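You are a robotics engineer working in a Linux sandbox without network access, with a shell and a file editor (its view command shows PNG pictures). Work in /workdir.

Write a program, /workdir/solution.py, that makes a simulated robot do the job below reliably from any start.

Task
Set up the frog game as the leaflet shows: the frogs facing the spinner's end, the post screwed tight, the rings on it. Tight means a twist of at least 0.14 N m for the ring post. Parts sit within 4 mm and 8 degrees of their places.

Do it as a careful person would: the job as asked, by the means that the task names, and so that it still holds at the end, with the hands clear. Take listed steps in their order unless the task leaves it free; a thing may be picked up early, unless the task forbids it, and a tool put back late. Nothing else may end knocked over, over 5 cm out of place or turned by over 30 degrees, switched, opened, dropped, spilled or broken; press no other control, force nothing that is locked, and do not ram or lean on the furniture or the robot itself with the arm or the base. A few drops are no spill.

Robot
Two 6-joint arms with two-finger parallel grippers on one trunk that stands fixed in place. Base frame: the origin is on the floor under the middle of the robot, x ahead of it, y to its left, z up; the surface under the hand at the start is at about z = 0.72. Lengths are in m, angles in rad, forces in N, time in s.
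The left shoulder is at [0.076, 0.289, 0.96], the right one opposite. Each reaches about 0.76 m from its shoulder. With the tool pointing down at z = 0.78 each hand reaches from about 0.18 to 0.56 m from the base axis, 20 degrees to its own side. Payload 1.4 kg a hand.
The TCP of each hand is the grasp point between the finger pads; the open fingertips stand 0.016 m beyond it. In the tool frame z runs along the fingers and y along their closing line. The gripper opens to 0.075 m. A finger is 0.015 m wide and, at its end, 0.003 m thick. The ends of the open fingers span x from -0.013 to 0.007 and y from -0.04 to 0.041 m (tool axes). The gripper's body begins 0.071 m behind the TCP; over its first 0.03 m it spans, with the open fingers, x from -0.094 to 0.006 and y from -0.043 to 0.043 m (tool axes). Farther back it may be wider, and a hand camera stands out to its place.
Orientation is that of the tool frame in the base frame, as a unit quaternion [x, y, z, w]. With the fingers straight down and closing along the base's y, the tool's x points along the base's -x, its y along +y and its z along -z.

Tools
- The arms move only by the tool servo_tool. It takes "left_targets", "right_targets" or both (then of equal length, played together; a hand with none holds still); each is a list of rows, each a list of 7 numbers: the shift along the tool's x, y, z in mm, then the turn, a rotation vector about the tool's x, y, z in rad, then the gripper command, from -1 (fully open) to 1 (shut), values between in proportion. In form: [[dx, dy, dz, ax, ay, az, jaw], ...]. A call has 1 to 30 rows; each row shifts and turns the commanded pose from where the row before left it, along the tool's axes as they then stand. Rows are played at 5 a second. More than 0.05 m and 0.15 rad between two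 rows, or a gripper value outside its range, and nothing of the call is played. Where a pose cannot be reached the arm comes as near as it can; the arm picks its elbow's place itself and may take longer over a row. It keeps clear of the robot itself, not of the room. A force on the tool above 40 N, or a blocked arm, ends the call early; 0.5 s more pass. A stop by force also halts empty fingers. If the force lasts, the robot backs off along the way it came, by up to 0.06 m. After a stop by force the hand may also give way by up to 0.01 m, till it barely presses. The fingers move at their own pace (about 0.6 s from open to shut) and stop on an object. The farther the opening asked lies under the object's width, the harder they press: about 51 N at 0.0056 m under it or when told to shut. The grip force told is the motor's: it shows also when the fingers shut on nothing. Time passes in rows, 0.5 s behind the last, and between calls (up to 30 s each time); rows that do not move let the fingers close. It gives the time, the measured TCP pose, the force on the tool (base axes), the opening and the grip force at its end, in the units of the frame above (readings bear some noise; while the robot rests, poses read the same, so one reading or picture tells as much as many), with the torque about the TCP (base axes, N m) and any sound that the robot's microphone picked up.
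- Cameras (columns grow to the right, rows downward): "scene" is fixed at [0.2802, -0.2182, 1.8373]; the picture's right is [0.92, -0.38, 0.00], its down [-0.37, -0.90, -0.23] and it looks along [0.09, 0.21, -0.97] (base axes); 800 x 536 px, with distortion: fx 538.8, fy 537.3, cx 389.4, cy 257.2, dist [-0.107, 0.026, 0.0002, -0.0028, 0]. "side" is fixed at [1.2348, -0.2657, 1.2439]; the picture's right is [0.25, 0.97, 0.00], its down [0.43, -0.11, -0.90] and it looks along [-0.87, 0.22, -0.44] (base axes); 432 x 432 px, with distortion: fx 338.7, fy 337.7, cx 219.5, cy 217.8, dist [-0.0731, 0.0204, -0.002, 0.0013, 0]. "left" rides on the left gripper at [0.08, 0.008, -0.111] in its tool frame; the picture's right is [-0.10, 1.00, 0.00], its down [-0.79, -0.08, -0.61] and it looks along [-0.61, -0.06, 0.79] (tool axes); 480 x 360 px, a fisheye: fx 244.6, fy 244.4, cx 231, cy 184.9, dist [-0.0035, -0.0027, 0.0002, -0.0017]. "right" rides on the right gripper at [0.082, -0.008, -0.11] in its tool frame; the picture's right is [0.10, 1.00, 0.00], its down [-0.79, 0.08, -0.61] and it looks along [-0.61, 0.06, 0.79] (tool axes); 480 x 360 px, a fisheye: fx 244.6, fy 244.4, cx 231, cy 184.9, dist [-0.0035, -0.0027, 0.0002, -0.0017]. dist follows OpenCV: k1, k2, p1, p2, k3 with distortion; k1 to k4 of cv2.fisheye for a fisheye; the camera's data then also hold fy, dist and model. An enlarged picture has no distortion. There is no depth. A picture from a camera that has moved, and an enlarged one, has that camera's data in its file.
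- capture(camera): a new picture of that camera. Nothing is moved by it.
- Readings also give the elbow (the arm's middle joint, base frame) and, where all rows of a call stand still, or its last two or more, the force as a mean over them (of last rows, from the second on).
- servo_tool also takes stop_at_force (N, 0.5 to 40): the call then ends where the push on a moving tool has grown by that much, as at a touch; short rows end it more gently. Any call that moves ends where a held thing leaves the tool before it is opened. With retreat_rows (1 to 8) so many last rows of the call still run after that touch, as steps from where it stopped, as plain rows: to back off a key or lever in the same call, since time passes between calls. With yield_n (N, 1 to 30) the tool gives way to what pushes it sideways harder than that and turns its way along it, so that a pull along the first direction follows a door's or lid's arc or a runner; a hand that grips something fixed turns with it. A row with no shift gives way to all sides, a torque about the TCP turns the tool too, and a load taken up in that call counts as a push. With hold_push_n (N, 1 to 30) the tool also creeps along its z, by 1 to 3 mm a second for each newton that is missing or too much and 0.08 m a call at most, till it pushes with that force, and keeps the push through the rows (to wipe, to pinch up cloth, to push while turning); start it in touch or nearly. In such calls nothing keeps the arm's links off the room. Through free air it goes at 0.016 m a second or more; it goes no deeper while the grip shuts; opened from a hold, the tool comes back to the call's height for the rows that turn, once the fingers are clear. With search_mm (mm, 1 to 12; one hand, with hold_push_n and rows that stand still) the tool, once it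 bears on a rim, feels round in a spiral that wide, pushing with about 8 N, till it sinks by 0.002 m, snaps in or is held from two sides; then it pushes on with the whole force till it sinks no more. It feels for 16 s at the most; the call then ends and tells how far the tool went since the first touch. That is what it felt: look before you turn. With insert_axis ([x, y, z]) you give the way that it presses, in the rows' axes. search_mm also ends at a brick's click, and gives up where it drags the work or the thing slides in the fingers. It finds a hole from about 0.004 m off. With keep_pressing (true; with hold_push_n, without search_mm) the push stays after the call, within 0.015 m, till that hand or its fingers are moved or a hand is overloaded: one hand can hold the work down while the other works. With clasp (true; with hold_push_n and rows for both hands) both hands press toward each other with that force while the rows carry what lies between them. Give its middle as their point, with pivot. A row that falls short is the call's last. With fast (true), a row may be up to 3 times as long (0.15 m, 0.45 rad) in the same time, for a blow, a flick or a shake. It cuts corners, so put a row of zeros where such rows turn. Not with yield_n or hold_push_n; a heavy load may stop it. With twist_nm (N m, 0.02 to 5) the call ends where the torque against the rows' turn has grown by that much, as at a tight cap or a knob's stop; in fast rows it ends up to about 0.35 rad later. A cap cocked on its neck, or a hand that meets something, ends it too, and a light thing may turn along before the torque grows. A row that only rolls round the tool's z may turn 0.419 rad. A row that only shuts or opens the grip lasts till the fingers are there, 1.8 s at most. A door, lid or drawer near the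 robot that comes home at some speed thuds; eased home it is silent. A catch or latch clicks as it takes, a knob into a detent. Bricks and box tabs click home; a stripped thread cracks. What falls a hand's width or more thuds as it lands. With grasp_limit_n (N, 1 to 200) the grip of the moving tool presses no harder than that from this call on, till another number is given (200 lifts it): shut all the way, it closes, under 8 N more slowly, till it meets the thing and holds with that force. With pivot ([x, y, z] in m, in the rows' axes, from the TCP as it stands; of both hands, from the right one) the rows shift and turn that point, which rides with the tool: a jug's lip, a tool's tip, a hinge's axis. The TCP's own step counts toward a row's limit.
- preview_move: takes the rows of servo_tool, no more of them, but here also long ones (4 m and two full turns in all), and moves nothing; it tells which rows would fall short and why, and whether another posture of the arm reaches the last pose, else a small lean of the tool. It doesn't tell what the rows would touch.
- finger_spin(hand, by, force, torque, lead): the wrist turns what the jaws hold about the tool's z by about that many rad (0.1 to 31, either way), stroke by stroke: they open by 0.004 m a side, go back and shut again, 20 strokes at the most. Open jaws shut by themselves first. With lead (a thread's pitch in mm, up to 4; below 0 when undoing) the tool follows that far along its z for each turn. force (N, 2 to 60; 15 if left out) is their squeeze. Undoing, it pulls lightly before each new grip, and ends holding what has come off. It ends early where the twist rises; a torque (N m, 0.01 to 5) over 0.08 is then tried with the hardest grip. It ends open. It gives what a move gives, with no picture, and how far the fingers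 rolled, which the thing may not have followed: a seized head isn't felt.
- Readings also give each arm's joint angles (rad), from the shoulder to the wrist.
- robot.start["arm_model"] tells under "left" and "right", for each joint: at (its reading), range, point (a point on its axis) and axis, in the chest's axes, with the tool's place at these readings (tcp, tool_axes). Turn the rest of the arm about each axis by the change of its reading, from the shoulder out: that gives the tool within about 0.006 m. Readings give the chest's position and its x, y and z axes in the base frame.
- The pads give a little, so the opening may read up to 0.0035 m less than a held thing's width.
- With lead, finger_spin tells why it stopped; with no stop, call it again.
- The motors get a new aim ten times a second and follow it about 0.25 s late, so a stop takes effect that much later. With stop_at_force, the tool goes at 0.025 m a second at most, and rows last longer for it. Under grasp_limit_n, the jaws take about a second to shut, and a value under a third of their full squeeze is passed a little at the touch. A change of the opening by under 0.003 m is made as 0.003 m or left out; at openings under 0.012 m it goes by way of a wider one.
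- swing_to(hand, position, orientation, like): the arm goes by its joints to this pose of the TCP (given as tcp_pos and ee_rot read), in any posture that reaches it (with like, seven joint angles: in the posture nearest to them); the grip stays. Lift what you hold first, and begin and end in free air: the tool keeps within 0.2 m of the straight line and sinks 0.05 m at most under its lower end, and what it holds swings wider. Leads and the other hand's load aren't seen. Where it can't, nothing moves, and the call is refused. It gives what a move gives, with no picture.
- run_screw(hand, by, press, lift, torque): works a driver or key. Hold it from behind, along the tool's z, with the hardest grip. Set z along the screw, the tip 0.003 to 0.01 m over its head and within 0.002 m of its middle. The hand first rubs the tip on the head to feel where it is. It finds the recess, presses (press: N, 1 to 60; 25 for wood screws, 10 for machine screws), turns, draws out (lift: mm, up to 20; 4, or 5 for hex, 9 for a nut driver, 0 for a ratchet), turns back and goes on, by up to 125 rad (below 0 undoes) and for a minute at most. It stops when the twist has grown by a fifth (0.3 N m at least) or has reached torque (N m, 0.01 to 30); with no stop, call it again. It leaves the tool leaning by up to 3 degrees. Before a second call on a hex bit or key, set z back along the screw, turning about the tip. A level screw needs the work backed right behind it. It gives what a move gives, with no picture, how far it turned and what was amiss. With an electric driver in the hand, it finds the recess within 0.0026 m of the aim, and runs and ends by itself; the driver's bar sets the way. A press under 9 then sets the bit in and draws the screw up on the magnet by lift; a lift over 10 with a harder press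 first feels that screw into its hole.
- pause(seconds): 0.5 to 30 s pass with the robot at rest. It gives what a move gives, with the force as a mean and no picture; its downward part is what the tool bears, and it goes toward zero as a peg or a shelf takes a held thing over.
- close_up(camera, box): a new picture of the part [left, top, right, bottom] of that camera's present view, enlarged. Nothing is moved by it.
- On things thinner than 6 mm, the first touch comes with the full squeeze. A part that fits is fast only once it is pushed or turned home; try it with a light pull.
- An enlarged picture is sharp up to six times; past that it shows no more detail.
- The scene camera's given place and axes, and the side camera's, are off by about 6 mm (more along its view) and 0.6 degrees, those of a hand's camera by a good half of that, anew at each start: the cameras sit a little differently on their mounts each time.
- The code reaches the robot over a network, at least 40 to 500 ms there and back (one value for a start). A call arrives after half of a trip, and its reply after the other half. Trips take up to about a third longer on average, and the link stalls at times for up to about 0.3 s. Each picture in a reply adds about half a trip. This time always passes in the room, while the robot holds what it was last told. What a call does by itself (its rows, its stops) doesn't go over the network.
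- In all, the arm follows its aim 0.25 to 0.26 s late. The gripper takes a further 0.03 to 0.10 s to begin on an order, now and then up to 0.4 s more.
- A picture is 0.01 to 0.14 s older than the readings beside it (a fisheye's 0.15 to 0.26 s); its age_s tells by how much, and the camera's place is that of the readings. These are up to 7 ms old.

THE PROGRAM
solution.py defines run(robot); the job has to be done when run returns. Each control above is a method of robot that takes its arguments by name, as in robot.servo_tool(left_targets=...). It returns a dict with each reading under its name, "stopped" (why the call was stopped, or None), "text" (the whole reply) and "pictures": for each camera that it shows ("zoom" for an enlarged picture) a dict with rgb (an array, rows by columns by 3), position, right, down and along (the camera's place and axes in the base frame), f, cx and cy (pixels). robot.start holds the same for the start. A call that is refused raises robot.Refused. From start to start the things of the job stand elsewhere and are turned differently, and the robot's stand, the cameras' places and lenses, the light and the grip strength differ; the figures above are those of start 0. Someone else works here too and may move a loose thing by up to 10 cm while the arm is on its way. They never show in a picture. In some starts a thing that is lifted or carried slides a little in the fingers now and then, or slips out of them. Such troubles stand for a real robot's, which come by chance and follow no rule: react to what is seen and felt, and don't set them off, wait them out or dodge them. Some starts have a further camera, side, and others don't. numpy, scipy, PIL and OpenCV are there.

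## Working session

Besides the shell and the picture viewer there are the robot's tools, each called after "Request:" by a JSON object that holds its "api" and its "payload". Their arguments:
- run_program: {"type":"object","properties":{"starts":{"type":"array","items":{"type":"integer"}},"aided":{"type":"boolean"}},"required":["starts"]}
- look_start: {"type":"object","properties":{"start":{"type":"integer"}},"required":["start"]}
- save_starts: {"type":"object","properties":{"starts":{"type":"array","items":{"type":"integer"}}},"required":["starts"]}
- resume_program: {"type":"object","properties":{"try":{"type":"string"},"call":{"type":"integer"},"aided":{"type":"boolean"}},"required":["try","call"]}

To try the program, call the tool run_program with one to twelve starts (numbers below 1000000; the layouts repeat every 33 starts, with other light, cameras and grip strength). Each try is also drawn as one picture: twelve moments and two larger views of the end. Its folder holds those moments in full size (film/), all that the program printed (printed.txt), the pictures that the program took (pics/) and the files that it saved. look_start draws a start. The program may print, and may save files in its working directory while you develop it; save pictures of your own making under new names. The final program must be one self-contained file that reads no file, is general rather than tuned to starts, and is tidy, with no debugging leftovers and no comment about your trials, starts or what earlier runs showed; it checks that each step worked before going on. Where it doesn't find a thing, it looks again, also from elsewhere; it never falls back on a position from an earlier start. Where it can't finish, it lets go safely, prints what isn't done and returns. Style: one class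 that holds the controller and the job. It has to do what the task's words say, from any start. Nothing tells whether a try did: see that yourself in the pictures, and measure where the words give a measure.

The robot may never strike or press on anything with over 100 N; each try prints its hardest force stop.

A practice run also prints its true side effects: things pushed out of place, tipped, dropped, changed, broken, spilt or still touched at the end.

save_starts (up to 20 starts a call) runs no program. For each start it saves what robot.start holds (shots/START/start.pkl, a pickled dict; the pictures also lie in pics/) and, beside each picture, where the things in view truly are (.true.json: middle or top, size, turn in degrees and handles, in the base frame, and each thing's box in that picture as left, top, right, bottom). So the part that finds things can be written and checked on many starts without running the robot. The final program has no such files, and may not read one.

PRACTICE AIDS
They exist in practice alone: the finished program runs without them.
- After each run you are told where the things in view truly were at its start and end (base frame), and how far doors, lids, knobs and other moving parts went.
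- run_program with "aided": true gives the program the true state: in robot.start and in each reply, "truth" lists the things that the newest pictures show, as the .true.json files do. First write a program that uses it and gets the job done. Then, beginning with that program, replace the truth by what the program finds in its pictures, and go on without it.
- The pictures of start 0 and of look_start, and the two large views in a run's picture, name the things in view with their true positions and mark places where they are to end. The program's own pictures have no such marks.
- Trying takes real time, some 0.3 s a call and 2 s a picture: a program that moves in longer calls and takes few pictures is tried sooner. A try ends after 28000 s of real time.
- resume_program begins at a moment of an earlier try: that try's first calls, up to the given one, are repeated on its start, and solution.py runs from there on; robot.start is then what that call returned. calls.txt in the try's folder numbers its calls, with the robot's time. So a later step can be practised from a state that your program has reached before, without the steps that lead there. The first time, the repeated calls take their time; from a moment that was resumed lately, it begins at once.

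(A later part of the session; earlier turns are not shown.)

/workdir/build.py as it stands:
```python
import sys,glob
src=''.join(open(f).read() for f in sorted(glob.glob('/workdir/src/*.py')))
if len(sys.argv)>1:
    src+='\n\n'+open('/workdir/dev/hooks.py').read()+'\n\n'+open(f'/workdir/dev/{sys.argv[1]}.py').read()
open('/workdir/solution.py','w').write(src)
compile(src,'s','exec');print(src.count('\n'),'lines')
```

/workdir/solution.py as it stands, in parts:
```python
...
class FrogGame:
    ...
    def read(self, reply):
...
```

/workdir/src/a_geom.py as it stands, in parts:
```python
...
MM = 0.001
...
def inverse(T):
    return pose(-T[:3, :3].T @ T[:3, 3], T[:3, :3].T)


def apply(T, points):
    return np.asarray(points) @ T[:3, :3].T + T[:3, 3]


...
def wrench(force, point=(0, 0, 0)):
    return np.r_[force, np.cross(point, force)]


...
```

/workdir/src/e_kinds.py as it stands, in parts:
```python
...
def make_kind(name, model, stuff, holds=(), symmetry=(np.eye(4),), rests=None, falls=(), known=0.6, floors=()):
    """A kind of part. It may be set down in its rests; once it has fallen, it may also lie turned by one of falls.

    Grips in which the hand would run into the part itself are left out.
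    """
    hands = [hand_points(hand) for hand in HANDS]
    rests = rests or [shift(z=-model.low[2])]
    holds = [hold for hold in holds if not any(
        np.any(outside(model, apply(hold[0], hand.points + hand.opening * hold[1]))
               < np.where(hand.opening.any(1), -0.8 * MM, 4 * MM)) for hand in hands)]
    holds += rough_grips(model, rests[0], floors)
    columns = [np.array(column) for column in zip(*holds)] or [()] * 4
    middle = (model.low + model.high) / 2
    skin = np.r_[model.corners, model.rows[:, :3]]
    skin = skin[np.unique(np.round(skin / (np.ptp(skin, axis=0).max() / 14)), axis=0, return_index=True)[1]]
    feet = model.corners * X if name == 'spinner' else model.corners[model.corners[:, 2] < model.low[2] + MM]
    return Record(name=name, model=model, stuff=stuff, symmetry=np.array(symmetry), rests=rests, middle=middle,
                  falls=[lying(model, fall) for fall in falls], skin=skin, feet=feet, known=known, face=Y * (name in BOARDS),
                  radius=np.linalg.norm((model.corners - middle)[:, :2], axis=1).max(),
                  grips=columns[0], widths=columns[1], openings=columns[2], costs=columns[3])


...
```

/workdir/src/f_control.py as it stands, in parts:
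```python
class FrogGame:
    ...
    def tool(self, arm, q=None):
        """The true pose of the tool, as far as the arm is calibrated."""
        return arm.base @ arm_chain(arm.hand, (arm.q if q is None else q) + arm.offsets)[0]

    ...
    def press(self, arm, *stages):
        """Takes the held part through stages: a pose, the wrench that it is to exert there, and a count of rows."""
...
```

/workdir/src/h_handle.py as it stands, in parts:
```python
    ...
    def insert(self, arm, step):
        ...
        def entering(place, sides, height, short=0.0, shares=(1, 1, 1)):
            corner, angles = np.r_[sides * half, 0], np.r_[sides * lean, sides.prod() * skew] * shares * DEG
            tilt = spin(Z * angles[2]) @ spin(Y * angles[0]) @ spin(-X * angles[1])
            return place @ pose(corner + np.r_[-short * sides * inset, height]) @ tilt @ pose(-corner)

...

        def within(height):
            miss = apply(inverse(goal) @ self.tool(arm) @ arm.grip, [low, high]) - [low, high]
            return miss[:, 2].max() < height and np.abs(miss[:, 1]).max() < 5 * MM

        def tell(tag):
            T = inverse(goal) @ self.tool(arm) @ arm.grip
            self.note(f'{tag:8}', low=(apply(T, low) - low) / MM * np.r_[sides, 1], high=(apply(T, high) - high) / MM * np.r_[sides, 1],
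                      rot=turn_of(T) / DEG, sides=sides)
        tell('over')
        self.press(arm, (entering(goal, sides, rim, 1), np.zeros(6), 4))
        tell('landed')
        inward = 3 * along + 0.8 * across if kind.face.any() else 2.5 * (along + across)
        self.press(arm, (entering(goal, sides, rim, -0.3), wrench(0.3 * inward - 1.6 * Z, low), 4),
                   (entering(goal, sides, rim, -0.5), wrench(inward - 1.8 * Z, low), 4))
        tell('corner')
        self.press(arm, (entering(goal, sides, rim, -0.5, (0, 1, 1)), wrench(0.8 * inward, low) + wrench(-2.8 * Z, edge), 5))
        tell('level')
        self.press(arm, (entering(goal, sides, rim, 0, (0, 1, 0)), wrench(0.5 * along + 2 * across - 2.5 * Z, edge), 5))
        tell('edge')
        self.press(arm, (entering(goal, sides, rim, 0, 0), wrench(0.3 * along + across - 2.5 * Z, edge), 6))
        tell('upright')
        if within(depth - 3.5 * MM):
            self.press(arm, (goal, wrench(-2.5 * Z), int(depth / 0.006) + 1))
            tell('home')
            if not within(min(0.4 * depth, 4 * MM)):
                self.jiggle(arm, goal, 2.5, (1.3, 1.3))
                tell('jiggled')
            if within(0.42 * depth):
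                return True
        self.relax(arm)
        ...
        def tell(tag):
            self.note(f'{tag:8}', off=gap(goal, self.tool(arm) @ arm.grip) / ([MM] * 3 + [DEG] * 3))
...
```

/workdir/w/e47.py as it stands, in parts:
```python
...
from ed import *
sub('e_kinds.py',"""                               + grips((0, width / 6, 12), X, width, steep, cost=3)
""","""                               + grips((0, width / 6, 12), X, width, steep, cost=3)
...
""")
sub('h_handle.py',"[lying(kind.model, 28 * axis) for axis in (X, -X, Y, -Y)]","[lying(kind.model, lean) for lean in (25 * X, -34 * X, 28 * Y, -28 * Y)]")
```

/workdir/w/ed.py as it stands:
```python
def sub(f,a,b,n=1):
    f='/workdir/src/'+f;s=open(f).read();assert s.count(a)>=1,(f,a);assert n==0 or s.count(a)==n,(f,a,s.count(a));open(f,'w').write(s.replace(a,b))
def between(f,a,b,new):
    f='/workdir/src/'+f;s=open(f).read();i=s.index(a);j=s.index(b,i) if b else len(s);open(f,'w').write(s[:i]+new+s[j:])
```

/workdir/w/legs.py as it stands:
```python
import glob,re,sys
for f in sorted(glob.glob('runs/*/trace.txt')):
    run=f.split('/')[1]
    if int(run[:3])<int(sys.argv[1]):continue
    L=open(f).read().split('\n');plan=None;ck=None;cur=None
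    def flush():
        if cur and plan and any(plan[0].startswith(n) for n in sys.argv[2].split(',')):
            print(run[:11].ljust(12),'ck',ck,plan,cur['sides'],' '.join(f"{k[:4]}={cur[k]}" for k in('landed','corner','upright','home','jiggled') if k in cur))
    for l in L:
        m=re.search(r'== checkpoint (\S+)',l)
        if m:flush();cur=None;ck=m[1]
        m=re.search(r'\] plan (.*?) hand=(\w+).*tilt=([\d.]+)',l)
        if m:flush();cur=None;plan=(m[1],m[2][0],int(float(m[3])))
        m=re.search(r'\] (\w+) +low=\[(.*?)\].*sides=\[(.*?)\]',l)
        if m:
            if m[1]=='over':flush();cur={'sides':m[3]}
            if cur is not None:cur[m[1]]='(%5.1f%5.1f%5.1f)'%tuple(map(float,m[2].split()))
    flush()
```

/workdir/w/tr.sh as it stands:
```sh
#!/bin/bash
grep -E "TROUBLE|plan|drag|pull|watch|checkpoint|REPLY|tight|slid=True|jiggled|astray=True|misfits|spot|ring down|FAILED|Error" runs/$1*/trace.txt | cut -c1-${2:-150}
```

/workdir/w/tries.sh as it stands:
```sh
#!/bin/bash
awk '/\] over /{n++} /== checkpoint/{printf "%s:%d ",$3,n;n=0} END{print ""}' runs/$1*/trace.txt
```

```bash
cd /workdir; cp -r src old/src_052pre; cat > w/e52.py <<'E'
from ed import *
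sub('e_kinds.py',"""    feet = model.corners * X if name == 'spinner' else model.corners[model.corners[:, 2] < model.low[2] + MM]
""","""    sole = model.corners[model.corners[:, 2] < model.low[2] + MM]
    feet = {'spinner': model.corners * X, 'ring': sole * Z}.get(name, sole)
""")
sub('h_handle.py',"""        def within(height):
            miss = apply(inverse(goal) @ self.tool(arm) @ arm.grip, [low, high]) - [low, high]
            return miss[:, 2].max() < height and np.abs(miss[:, 1]).max() < 5 * MM
""","""        def miss(corners):
            return apply(inverse(goal) @ self.tool(arm) @ arm.grip, corners) - corners

        def within(height):
            return miss([low, high])[:, 2].max() < height and np.abs(miss([low, high])[:, 1]).max() < 5 * MM
""")
sub('h_handle.py',"""        tell('corner')
""","""        tell('corner')
        beyond = 0.5
        for _ in range(0 if kind.face.any() else 2):
            if miss(low)[2] > rim:
                beyond = beyond + np.clip(0.6 - sides * miss(low)[:2] / inset, 0, 0.7)
                self.press(arm, (entering(goal, sides, rim, -beyond), wrench(inward - 1.5 * Z, low), 4))
                tell('further')
""")
E
cd w && python3 e52.py; cd ..; sed -i "s/'landed','corner','upright'/'landed','corner','further','upright'/" w/legs.py; python3 build.py p3; cat src/c_vision.py
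```

```text
2409 lines
# ---------------------------------------------------------------- pictures

def camera_told(picture):
    axes = Rotation.from_matrix(np.array([picture['right'], picture['down'], picture['along']]).T).as_matrix()
    return pose(picture['position'], axes)


def make_view(picture, camera=None):
    """A pinhole picture with its camera's pose and a colour space in which edges are looked for."""
    rgb = np.ascontiguousarray(picture['rgb'], np.uint8)
    lab = cv2.cvtColor(cv2.GaussianBlur(rgb.astype(np.float32) / 255, (0, 0), 0.7), cv2.COLOR_RGB2LAB)
    return Record(rgb=rgb, lab=lab, f=float(picture['f']), centre=np.array([picture['cx'], picture['cy']], float),
                  camera=camera_told(picture) if camera is None else camera, size=np.array(rgb.shape[1::-1]), cache={})


def zoom_box(lens, points):
    """The box to enlarge so that it takes in these points, which are given in the frame of the lens's camera."""
    size = np.array(lens['rgb'].shape[1::-1], float)
    off = np.linalg.norm(points[:, :2], axis=1, keepdims=True) + 1e-9
    if lens.get('model') == 'fisheye':
        radius, form = np.arctan2(off, points[:, 2:]), np.ones(2)
    else:
        radius, form = np.minimum(off / np.maximum(points[:, 2:], 0.05), 1.3), size / size[1]
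    radius = radius * (1 + lens['dist'][0] * radius ** 2 + lens['dist'][1] * radius ** 4)
    uv = np.clip(lens['f'] * radius * points[:, :2] / off + [lens['cx'], lens['cy']], 0, size)
    half = np.clip(np.max(np.ptp(uv, axis=0) / form), size[0] / form[0] / 6, size[1] - 2) * form / 2
    middle = np.clip((uv.min(0) + uv.max(0)) / 2, half + 0.5, size - half - 0.5)
    return [float(v) for v in np.r_[middle - half, middle + half]]


def project(view, points):
    return view.f * points[..., :2] / np.maximum(points[..., 2:], 1e-3) + view.centre


def ramp(value, zero, one):
    return np.clip((value - zero) / (one - zero), 0, 1)


def likeness(lab, stuff):
    """How well colours suit a material, from 0 to 1."""
    light, chroma = lab[..., 0], np.hypot(lab[..., 1], lab[..., 2])
    strength = chroma / (light + 12)
    if stuff == 'black':
        return np.maximum(ramp(light, 48, 34), ramp(chroma, 24, 14))
    if stuff == 'mouth':
        return ramp(light, 48, 34) * ramp(lab[..., 1] - 0.7 * lab[..., 2], -1, 3)
    if stuff == 'paper':
        return ramp(light, 30, 50) * ramp(strength, 0.3, 0.2)
    if stuff == 'steel':
        return 0.5 + 0.5 * ramp(strength, 0.4, 0.2)
    hue, width = HUES[stuff]
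    off = np.abs(wrap(np.degrees(np.arctan2(lab[..., 2], lab[..., 1])) - hue, 360))
    return ramp(off, width + 10, width) * ramp(strength, 0.14, 0.30)


HUES = {'wood': (64, 16), 'green': (145, 26), 'blue': (284, 22), 'red': (32, 16), 'yellow': (88, 16),
        'brass': (88, 20), 'pale': (82, 22)}


def seen_edges(view, model, T, screens=()):
    """The edges of the model at T as they would lie in the picture; screens are models, with poses, in the way.

    Samples weigh the more, the fewer others run the same way.
    """
    eye, world = view.camera[:3, 3], T
    T = inverse(view.camera) @ T
    edges = outline(model, inverse(T)[:3, 3])
    points = apply(T, edges.points)
    uv = project(view, points)
    keep = (points[:, 2] > 0.02) & np.all((uv > 4) & (uv < view.size - 5), axis=1)
    ahead = apply(world, edges.points)
    ahead += 3 * MM * unit(eye - ahead)
    for other, U in screens:
        back = inverse(U)
        keep[keep] = ~hidden(other, apply(back, ahead[keep]), apply(back, eye), 0.7 * MM)
    points, uv = points[keep], uv[keep]
    along = unit(project(view, points + 1e-4 * edges.along[keep] @ T[:3, :3].T) - uv)
    normal = along[:, ::-1] * [1, -1]
    out = project(view, points + 1e-4 * edges.out[keep] @ T[:3, :3].T) - uv
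    normal *= np.where(np.sum(normal * out, 1) < 0, -1, 1)[:, None]
    ways = ((normal @ [1, 1j]) ** 2)[:, None] ** np.arange(4)
    weight = np.maximum((ways @ (ways.conj().sum(0) * (1, 1.5, 1, 0.5))).real / 4 + 6, 6) ** -0.7
    return Record(points=edges.points[keep], uv=uv, normal=normal, kind=edges.kind[keep], stuff=edges.stuff[keep],
                  weight=weight / max(weight.sum(), 1e-9), share=len(uv) / max(len(keep), 1))


def edge_candidates(view, edges, reach):
    """Up to four colour steps across each edge sample: their offsets in pixels and how likely each is."""
    steps = np.arange(-reach - 4, reach + 5, dtype=np.float32)
    profile = 0
    for side in (-2, -1, 0, 1, 2):
        at = (edges.uv + side * edges.normal[:, ::-1] * [1, -1])[:, None] + steps[:, None] * edges.normal[:, None]
        profile = profile + cv2.remap(view.lab, at.astype(np.float32), None, cv2.INTER_LINEAR,
                                      borderMode=cv2.BORDER_REPLICATE) / 5
    slope = (profile[:, 2:] - profile[:, :-2]) / 2
    size = np.linalg.norm(slope, axis=2)
    before, here, after = size[:, 2:-4], size[:, 3:-3], size[:, 4:-2]
    like = np.zeros(profile.shape[:2], np.float32)
    for index in np.unique(edges.stuff):
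        like[edges.stuff == index] = likeness(profile[edges.stuff == index], STUFFS[index])
    inside = np.maximum(like[:, :-8], like[:, 2:-6])
    outside = np.minimum(like[:, 8:], like[:, 6:-2])
    shiny = edges.stuff[:, None] == STUFFS.index('steel')
    crease = (np.where(shiny | (slope[:, 3:-3, 0] < 0), 1.0, 0.6) * (0.04 + 0.96 * np.maximum(inside, outside))
              * (0.45 + 0.55 * np.minimum(inside, outside)))
    suits = np.where(edges.kind[:, None], (0.04 + 0.96 * inside) * (1 - 0.35 * outside), crease)
    worth = np.where((here > before) & (here >= after), suits * ramp(here, 0.5, 1.2) * here / (here + 2.0), 0)
    offset = steps[4:-4] + 0.5 * (before - after) / np.minimum(before - 2 * here + after, -1e-6)
    best = np.argsort(-worth, axis=1)[:, :4]
    worth = np.take_along_axis(worth, best, 1)
    return np.where(worth > 0, np.take_along_axis(offset, best, 1), 0), worth


def edge_slopes(view, T, points, normal):
    """How far edge points move across their edges, in pixels, for a nudge of the model."""
    q = apply(T, points)
    across = np.c_[normal, -np.sum(normal * q[:, :2], 1) / q[:, 2]] * (view.f / q[:, 2:]) @ T[:3, :3]
    return np.c_[across, np.cross(points, across)]


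def spread(shifts, turns):
    """Information matrix for the given uncertainties in mm and degrees."""
    return np.diag(1 / np.r_[np.broadcast_to(shifts, 3) * MM, np.broadcast_to(turns, 3) * DEG] ** 2)


NO_FIT = Record(T=None, support=0.0, count=0, share=0.0)


def refine(view, model, T, prior, trust, screens=(), blurs=(4.0, 2.0, 1.0, 0.7)):
    """Pulls the model at T onto the picture's edges, held to the pose prior by the information trust.

    All outlines may seem to swell or shrink a little, so that a thing's apparent width says little of its distance.
    """
    result = Record(**{**vars(NO_FIT), 'T': T})
    back = inverse(view.camera)
    pixel = pixel_size(view, apply(T, (model.low + model.high) / 2))
    held, swell = np.diag(np.full(7, (pixel / (0.25 * MM)) ** 2)), 0.0
    held[:6, :6] = trust
    for blur in np.unique(np.maximum(blurs, min(0.4 * MM / pixel, 2.0)))[::-1]:
        edges = seen_edges(view, model, T, screens)
        if len(edges.uv) < 8:
            return result
        offset, worth = edge_candidates(view, edges, int(2.5 * blur + 2))
        scale = 1 / (0.35 * (1 + len(edges.uv) / 20) ** 0.5 * max(1.0, blur)) ** 2
        for _ in range(4):
            moved = np.sum((project(view, apply(back @ T, edges.points)) - edges.uv) * edges.normal, 1)
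            miss = offset - (moved + swell * edges.kind)[:, None]
            pull = worth * np.exp(-0.5 * (miss / blur) ** 2)
            weight = pull.sum(1) / (pull.sum(1) + 0.15)
            miss = np.sum(pull * miss, 1) / (pull.sum(1) + 1e-9)
            J = np.c_[edge_slopes(view, back @ T, edges.points, edges.normal), edges.kind]
            step = np.linalg.solve(scale * (J.T * weight) @ J + held,
                                   scale * J.T @ (weight * miss) + held @ np.r_[gap(T, prior), -swell])
            T, swell = nudge(T, step[:6]), swell + step[6]
        result = Record(T=T, support=float(edges.weight @ np.minimum(pull.max(1) / 0.45, 1)), count=len(miss),
                        share=edges.share)
    return result


def edge_map(view, scale, stuff, sector):
    """Strength of the edges that face one of 16 ways and have the material behind them, in a shrunk picture."""
    if (scale, stuff, sector) in view.cache:
        return view.cache[scale, stuff, sector]
    if scale not in view.cache:
        lab = cv2.resize(view.lab, None, fx=1 / scale, fy=1 / scale, interpolation=cv2.INTER_AREA)
        gx, gy = cv2.Sobel(lab, cv2.CV_32F, 1, 0) / 8, cv2.Sobel(lab, cv2.CV_32F, 0, 1) / 8
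        view.cache[scale] = lab, np.sum(gx * gx, 2), np.sum(gx * gy, 2), np.sum(gy * gy, 2)
    lab, xx, xy, yy = view.cache[scale]
    if (scale, stuff) not in view.cache:
        view.cache[scale, stuff] = likeness(lab, STUFFS[stuff]).astype(np.float32)
    c, s = float(np.cos(sector * np.pi / 8)), float(np.sin(sector * np.pi / 8))
    square = np.maximum(c * c * xx + 2 * c * s * xy + s * s * yy, 0)
    size = np.sqrt(square)
    inside, outside = [cv2.warpAffine(view.cache[scale, stuff], np.float32([[1, 0, d * c], [0, 1, d * s]]),
                                      lab.shape[1::-1]) for d in (1.5, -1.5)]
    worth = size / (size + 3) * (square / (xx + yy + 0.3)) ** 3 * (0.05 + 0.95 * inside) * (1 - 0.4 * outside)
    view.cache[scale, stuff, sector] = cv2.GaussianBlur(worth, (0, 0), 0.7)
    return view.cache[scale, stuff, sector]


def slide(view, model, T, reach, scale, screens=(), most=200):
    """Slides the model's edges over the picture by up to reach pixels; gives the best score and that pose."""
    edges = seen_edges(view, model, T, screens)
    if len(edges.uv) < 8:
        return 0.0, T
    r = int(np.ceil(reach / scale))
    votes = np.zeros((2 * r + 1, 2 * r + 1), np.float32)
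    chosen = np.unique(np.linspace(0, len(edges.uv) - 1, most).astype(int))
    sectors = np.round(np.arctan2(edges.normal[:, 1], edges.normal[:, 0]) * 8 / np.pi).astype(int) % 16
    cells = np.round((edges.uv + 0.5) / scale - 0.5).astype(int)
    weights = edges.weight[chosen] / edges.weight[chosen].mean()
    for weight, (stuff, sector, u, v) in zip(weights.tolist(), np.c_[edges.stuff, sectors, cells][chosen].tolist()):
        worth = edge_map(view, scale, stuff, sector)
        part = worth[max(v - r, 0):v + r + 1, max(u - r, 0):u + r + 1]
        top, left = max(r - v, 0), max(r - u, 0)
        votes[top:top + part.shape[0], left:left + part.shape[1]] += weight * part
    v, u = np.unravel_index(np.argmax(votes), votes.shape)
    depth = apply(inverse(view.camera) @ T, edges.points.mean(0))[2]
    return float(votes[v, u]) / (len(chosen) + 15), pose(view.camera[:3, :2] @ [u - r, v - r] * scale * depth / view.f) @ T


def pixel_size(view, point):
    return max(apply(inverse(view.camera), point)[2], 0.05) / view.f


def framed(view, points, margin):
    """Which points lie in the picture, at least margin (m) from its border."""
    points = apply(inverse(view.camera), points)
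    uv = project(view, points)
    return np.minimum(uv, view.size - uv).min(-1) * np.maximum(points[..., 2], 0) / view.f > margin


def on_level(view, point, height):
    """Where the camera's ray through a point meets a height."""
    eye = view.camera[:3, 3]
    return eye + (point - eye) * (height - eye[2]) / min(point[2] - eye[2], -1e-3)


def turned(T, angles, about=(0, 0, 0)):
    """T turned by each of the angles (degrees) about the upright through one of its points."""
    point = apply(T, about)
    return [pose(point) @ spin(Z * angle * DEG) @ pose(-point) @ T for angle in angles]


def in_frame(trust, T):
    """An information matrix in base axes, restated in the axes of T."""
    axes = np.kron(np.eye(2), T[:3, :3])
    return axes.T @ trust @ axes


def hunt(view, model, guesses, reach, trust, screens=(), step=0.0, level=True):
    """The best fit of a model within reach (m) of any of the guesses, which lie step degrees apart.

    With level, the model keeps the height of its guess till the last refinement.
    """
    middle, size = (model.low + model.high) / 2, np.linalg.norm(model.high - model.low)
    places = np.array([apply(guess, middle) for guess in guesses])
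    pixel = pixel_size(view, places[0])
    screens = [(other, U) for other, U in screens if passes(
        other, apply(inverse(U), places), apply(inverse(U), view.camera[:3, 3]), reach + size / 2).any()]
    coarse = int(np.clip(round(min(size / pixel, 1.2 * view.size[1]) / 42), 2, 6))
    fine = (coarse + 1) // 2

    def slid(guess, pixels, scale):
        score, T = slide(view, model, guess, pixels, scale, screens)
        at = apply(T, middle)
        return score, pose(on_level(view, at, apply(guess, middle)[2]) - at) @ T if level else T

    tries = sorted((slid(guess, reach / pixel, coarse) for guess in guesses), key=lambda t: -t[0])
    tries = [max((slid(U, 2 * coarse, fine) for U in turned(T, {-step / 3, 0, step / 3}, middle)), key=lambda t: t[0])
             for score, T in tries[:4] if score >= 0.7 * tries[0][0]]
    fits = [refine(view, model, T, T, in_frame(trust, T), screens, [b for b in (6, 4, 2.5, 1.4) if b <= 2 * fine] + [0.8])
            for score, T in tries if score >= 0.75 * max(t[0] for t in tries)]
    return max(fits, key=lambda fit: fit.support * fit.count / (fit.count + 20))


def seeds(view, stuff, radius, screens):
    """Rays (base axes) to the likeliest spots, outside the screens, for a thing of this material and size."""
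    pixel = (view.camera[2, 3] - TABLE) / view.f / max(-view.camera[2, 2], 0.5)
    if stuff == 'steel':
        slopes = [cv2.Sobel(view.lab[..., 0], cv2.CV_32F, k, 1 - k) / 8 for k in (0, 1)]
        grey = cv2.erode(likeness(view.lab, stuff).astype(np.float32) * 2 - 1, np.ones((9, 9), np.uint8))
        worth = grey * ramp(np.hypot(*slopes), 0.8, 2.5) * 2
    else:
        worth = likeness(view.lab, stuff).astype(np.float32) ** 2
    for corners in (apply(inverse(view.camera) @ T, hull) for model, T in screens for hull in model.hulls):
        if corners[:, 2].min() > 0.02:
            hull = cv2.convexHull(np.clip(project(view, corners), -9e3, 9e3).astype(np.int32))
            cv2.fillConvexPoly(worth, hull, 0)
            cv2.polylines(worth, [hull], True, 0, int(6 * MM / pixel) + 1)
    worth = cv2.resize(worth, None, fx=0.25, fy=0.25, interpolation=cv2.INTER_AREA)
    blob, wide = [cv2.GaussianBlur(worth, (0, 0), radius / pixel / k) for k in (8, 2)]
    worth = blob - wide
    size = int(radius / pixel / 4) * 2 + 1
    v, u = np.nonzero((worth == cv2.dilate(worth, np.ones((size, size), np.uint8))) & (worth > 0.08))
    order = np.argsort(-worth[v, u])
    return np.c_[(np.c_[u, v][order] * 4 + 1.5 - view.centre) / view.f, np.ones(len(u))] @ view.camera[:3, :3].T
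```

```bash
cd /workdir; cat > build.py <<'E'
import sys,glob,ast
src=''.join(open(f).read() for f in sorted(glob.glob('/workdir/src/*.py')))
def is_dev(node):
    if isinstance(node,ast.FunctionDef):return node.name=='tell'
    if isinstance(node,ast.Expr) and isinstance(node.value,ast.Call):return ast.unparse(node.value.func) in('self.note','tell')
    if isinstance(node,ast.If):return not node.orelse and all(map(is_dev,node.body))
    return False
def strip(src):
    lines=src.split('\n');drop=set()
    for node in ast.walk(ast.parse(src)):
        if is_dev(node):
            drop|=set(range(node.lineno-1,node.end_lineno))
    out=[];
    for k,l in enumerate(lines):
        if k in drop:continue
        if not l.strip() and out and not out[-1].strip() and k+1<len(lines) and any(j in drop for j in(k-1,k+1)):continue
        out.append(l)
    return '\n'.join(out)
out='/workdir/solution.py'
if len(sys.argv)>1 and sys.argv[1]=='check':
    src=strip(src);out='/workdir/w/final_check.py'
elif len(sys.argv)>1:
    src+='\n\n'+open('/workdir/dev/hooks.py').read()+'\n\n'+open(f'/workdir/dev/{sys.argv[1]}.py').read()
else:
    src=strip(src)
open(out,'w').write(src)
compile(src,'s','exec');print(src.count('\n'),'lines')
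E
python3 build.py check; grep -nE "note|tell|trace" w/final_check.py; awk 'length>125{print FILENAME": "FNR": "length}' w/final_check.py | wc -l;  awk 'length>120' w/final_check.py | wc -l; python3 build.py p3
```

```text
2273 lines
718:SIGHTING = np.repeat((1.0 * MM, 0.25 * DEG), 3)             # how well a look at the tray tells the tool's pose
1994:        """Turns the held post clockwise by its shaft till it sits and the fingers slip; notes each stroke's twist."""
2066:        """Looks whether a part that was let go sits at its place; else notes where it is, or that it is lost."""
2204:        """Lets go of what is fast on the game, notes what has left a hand, and puts back what is not held well."""
4
23
2409 lines
```

Request:
{"api": "run_program", "payload": {"starts": [15]}}

```text
start 15: the program ran to its end; ended at 1234 s after 616 calls; force stops 0; side effects: none; picture: runs/052_start15/film.png
truly, at the start (base frame, m): green game deck middle [0.465, 0.364, 0.76], turned -87.0 degrees; blue lane divider middle [0.543, -0.054, 0.748], turned 4.0 degrees; red side board middle [0.548, -0.129, 0.763], turned 4.0 degrees; blue lane divider middle [0.545, -0.091, 0.748], turned 4.0 degrees; red side board middle [0.551, -0.167, 0.763], turned 4.0 degrees; yellow back board middle [0.554, -0.205, 0.783], turned 4.0 degrees; game leg middle [0.312, 0.426, 0.77], turned -97.0 degrees; game leg middle [0.305, 0.375, 0.77], turned -97.0 degrees; game leg middle [0.299, 0.323, 0.77], turned -97.0 degrees; game leg middle [0.293, 0.271, 0.77], turned -97.0 degrees; large brass frog middle [0.398, -0.15, 0.749], turned -124.0 degrees; small brass frog middle [0.459, -0.301, 0.742], turned -98.0 degrees; small brass frog middle [0.472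, -0.362, 0.742], turned 45.0 degrees; paddle spinner middle [0.566, -0.265, 0.73], turned 178.0 degrees; brass throwing ring middle [0.304, -0.065, 0.724], turned -132.0 degrees; brass throwing ring middle [0.394, -0.254, 0.724], turned -23.0 degrees
truly, at the end (base frame, m): green game deck middle [0.422, 0.088, 0.823], turned -87.0 degrees; blue lane divider middle [0.421, 0.121, 0.752], turned 3.0 degrees; red side board middle [0.426, -0.015, 0.85], turned 3.0 degrees; blue lane divider middle [0.424, 0.057, 0.752], turned 3.0 degrees; red side board middle [0.416, 0.191, 0.85], turned 3.0 degrees; yellow back board middle [0.507, 0.091, 0.87], turned 93.0 degrees; game leg middle [0.511, -0.01, 0.775], turned -177.0 degrees; game leg middle [0.5, 0.196, 0.775], turned -177.0 degrees; game leg middle [0.345, -0.018, 0.775], turned -87.0 degrees; game leg middle [0.335, 0.187, 0.775], turned -177.0 degrees; large brass frog middle [0.458, 0.09, 0.842], turned -87.0 degrees; small brass frog middle [0.465, 0.03, 0.835], turned -87.0 degrees; small brass frog middle [0.459, 0.15, 0.835], turned -86.0 degrees; paddle spinner middle [0.374, 0.086, 0.832], turned 93.0 degrees; brass throwing ring middle [0.299, -0.002, 0.775], turned 173.0 degrees; brass throwing ring middle [0.299, -0.003, 0.766], turned 30.0 degrees
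DONE
```

```bash
cd /workdir; w/tries.sh 052; w/tr.sh 052 | grep -v checkpoint; python3 w/legs.py 52 leg; grep tighten runs/052*/trace.txt | tail -3
```

```text
-1:0 0:0 1:1 2:1 3:1 4:1 5:1 6:1 7:1 8:1 9:5 10:1 11:1 12:1 13:1 14:1 15:1 16:1 17:1 18:1 19:1 
[8 12s] spot large frog sup=0.70 n=428 sh=1.00 at=[ 396.51 -150.04  720.  ]
[8 12s] spot ring sup=0.83 n=150 sh=1.00 at=[ 392.86 -254.42  720.  ]
[8 12s] spot ring sup=0.83 n=149 sh=1.00 at=[ 287.8  -298.51  720.  ]
[8 12s] spot ring sup=0.79 n=147 sh=1.00 at=[ 280.59 -158.58  720.  ]
[8 12s] spot post sup=0.98 n=180 sh=1.00 at=[ 280.58 -230.16  733.6 ]
[9 12s] spot small frog sup=0.80 n=270 sh=1.00 at=[ 471.18 -361.18  720.  ]
[9 12s] spot small frog sup=0.84 n=288 sh=1.00 at=[ 458.19 -300.32  720.  ]
[9 12s] spot spinner sup=0.70 n=231 sh=1.00 at=[ 565.33 -264.34  729.9 ]
[11 12s] spot ring sup=0.76 n=144 sh=1.00 at=[302.24 -66.51 720.  ]
[22 64s] misfits m=[1.36 0.92 0.92 0.81 1.11] off=[ 19.32   6.11  -1.89  62.86 -29.51  53.43] base=[15.16  5.28 -4.35  3.8  -6.68  0.  ]
[34 104s] misfits m=[1.75 1.24 1.34 1.46 1.27] off=[-18.37  13.22  -2.92  11.94  65.51  -7.27] base=[  6.06 -17.75  -1.55 -11.72  -6.05   0.  ]
[34 104s] pull hand=left point=[  0. -96.  26.] way=[-34.64 -20.     0.  ] cost=1.01
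[41 126s] drag pull=[-3.8  -1.95  0.  ] gone=3.34 off=[ 3.23 -2.32 -1.34 -0.21 -0.46 -0.11]
[42 127s] drag pull=[-4.15 -2.02  0.  ] gone=6.23 off=[ 3.88 -5.11 -1.16 -0.1  -0.48  0.01]
[43 128s] drag pull=[-4.48 -2.14  0.  ] gone=9.04 off=[ 4.59 -7.76 -1.4  -0.2  -0.47  0.25]
[44 129s] drag pull=[-4.51 -2.19  0.  ] gone=13.77 off=[  5.87 -12.2   -1.66  -0.31  -0.33   0.56]
[45 130s] drag pull=[-4.69 -2.21  0.  ] gone=17.73 off=[  7.53 -15.34  -1.69  -0.35  -0.24   1.06]
[46 131s] drag pull=[-4.99 -2.35  0.  ] gone=20.68 off=[  8.49 -18.01  -1.57  -0.28  -0.42   1.27]
[47 132s] drag pull=[-5.12 -2.37  0.  ] gone=24.85 off=[  9.91 -21.65  -1.62  -0.37  -0.27   1.67]
[48 133s] drag pull=[-5.22 -2.55  0.  ] gone=28.76 off=[ 10.31 -25.56  -2.27  -0.44  -0.18   2.07]
[49 134s] drag pull=[-5.15 -2.49  0.  ] gone=34.36 off=[ 12.97 -30.1   -1.47  -0.46  -0.14   2.52]
[50 135s] drag pull=[-5.14 -2.6   0.  ] gone=39.08 off=[ 14.2  -34.54  -1.37  -0.35  -0.06   2.77]
[55 144s] dragged moved=[ 11.72 -30.95   0.     0.     0.     2.85]
[55 144s] plan divider hand=left cost=2.12 rest=False tilt=42.0 rough=False
[79 189s] plan divider hand=right cost=1.82 rest=False tilt=26.0 rough=False
[102 234s] plan leg hand=left cost=1.19 rest=False tilt=2.0 rough=False
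[122 274s] plan leg hand=left cost=1.65 rest=False tilt=26.0 rough=False
[142 312s] plan leg hand=left cost=0.87 rest=False tilt=2.0 rough=False
[160 344s] plan leg hand=left cost=0.6 rest=False tilt=2.0 rough=False
[179 376s] plan post hand=right cost=9.22 rest=True tilt=16.73 rough=False
[196 414s] plan post hand=right cost=5.26 rest=True tilt=47.5 rough=False
[210 449s] plan post hand=right cost=0.74 rest=False tilt=0.0 rough=False
[224 479s] jiggled  off=[ 0.54 -1.67  7.45 -0.24 -0.04  0.14]
[271 591s] tighten angle=0.02 M=0.34 w=22.8
[273 594s] plan deck hand=left cost=1.09 rest=False tilt=10.0 rough=False
[291 628s] plan large frog hand=left cost=1.68 rest=False tilt=34.0 rough=False
[329 693s] watch sup=0.88 n=147 sh=0.37 off=[ 0.2  -1.53  0.54 -0.22  0.13  0.88]
[344 725s] watch sup=0.85 n=136 sh=0.36 off=[-0.01  0.6  -0.62  0.6   0.05 -0.02]
[366 763s] plan large frog hand=right cost=2.32 rest=False tilt=42.0 rough=False
[377 789s] watch sup=0.67 n=151 sh=0.41 off=[ 0.1  -0.34  0.07  0.59 -0.46  0.13]
[392 813s] plan small frog hand=right cost=5.61 rest=True tilt=10.0 rough=False
[405 845s] plan small frog hand=left cost=2.65 rest=False tilt=34.0 rough=False
[426 887s] plan small frog hand=right cost=2.34 rest=False tilt=26.0 rough=False
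[450 928s] plan spinner hand=right cost=2.98 rest=False tilt=40.0 rough=False
[466 959s] plan back board hand=right cost=3.24 rest=False tilt=58.0 rough=False
[487 999s] plan side board hand=right cost=3.17 rest=False tilt=58.0 rough=False
[510 1044s] plan side board hand=right cost=1.37 rest=False tilt=18.0 rough=False
[533 1082s] plan ring hand=right cost=1.24 rest=False tilt=8.0 rough=False
[547 1110s] ring down=-32.0 left=0.0
[551 1115s] plan ring hand=right cost=1.24 rest=False tilt=8.0 rough=False
[570 1151s] ring down=-24.0 left=0.0
[574 1155s] plan ring hand=right cost=1.28 rest=False tilt=8.0 rough=False
[586 1177s] ring down=-14.0 left=0.0
[590 1182s] plan ring hand=left cost=2.27 rest=False tilt=0.0 rough=False
[609 1220s] ring down=-6.0 left=0.0
052_start15  ck 2 ('leg', 'l', 2) -1 -1 land=( -4.0 -3.5 24.7) corn=(  1.6  3.0 20.8) upri=(  1.3  3.6 17.0) home=(  0.1  1.2 -1.6)
052_start15  ck 3 ('leg', 'l', 26) -1 -1 land=( -4.8 -3.4 25.4) corn=(  0.8  3.6 19.1) upri=(  0.4  2.5 16.0) home=(  0.3  2.0 -1.6)
052_start15  ck 4 ('leg', 'l', 2) -1 -1 land=( -4.3 -3.7 25.6) corn=(  1.2  3.2 21.1) upri=(  2.2  2.6 16.7) home=(  1.3  0.9 -0.2)
052_start15  ck 5 ('leg', 'l', 2) -1 -1 land=( -4.0 -3.8 25.0) corn=(  0.7  3.1 22.8) upri=(  0.8  2.5 20.7) home=(  0.6  0.2 -1.1)
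[271 591s] tighten angle=0.02 M=0.34 w=22.8
```

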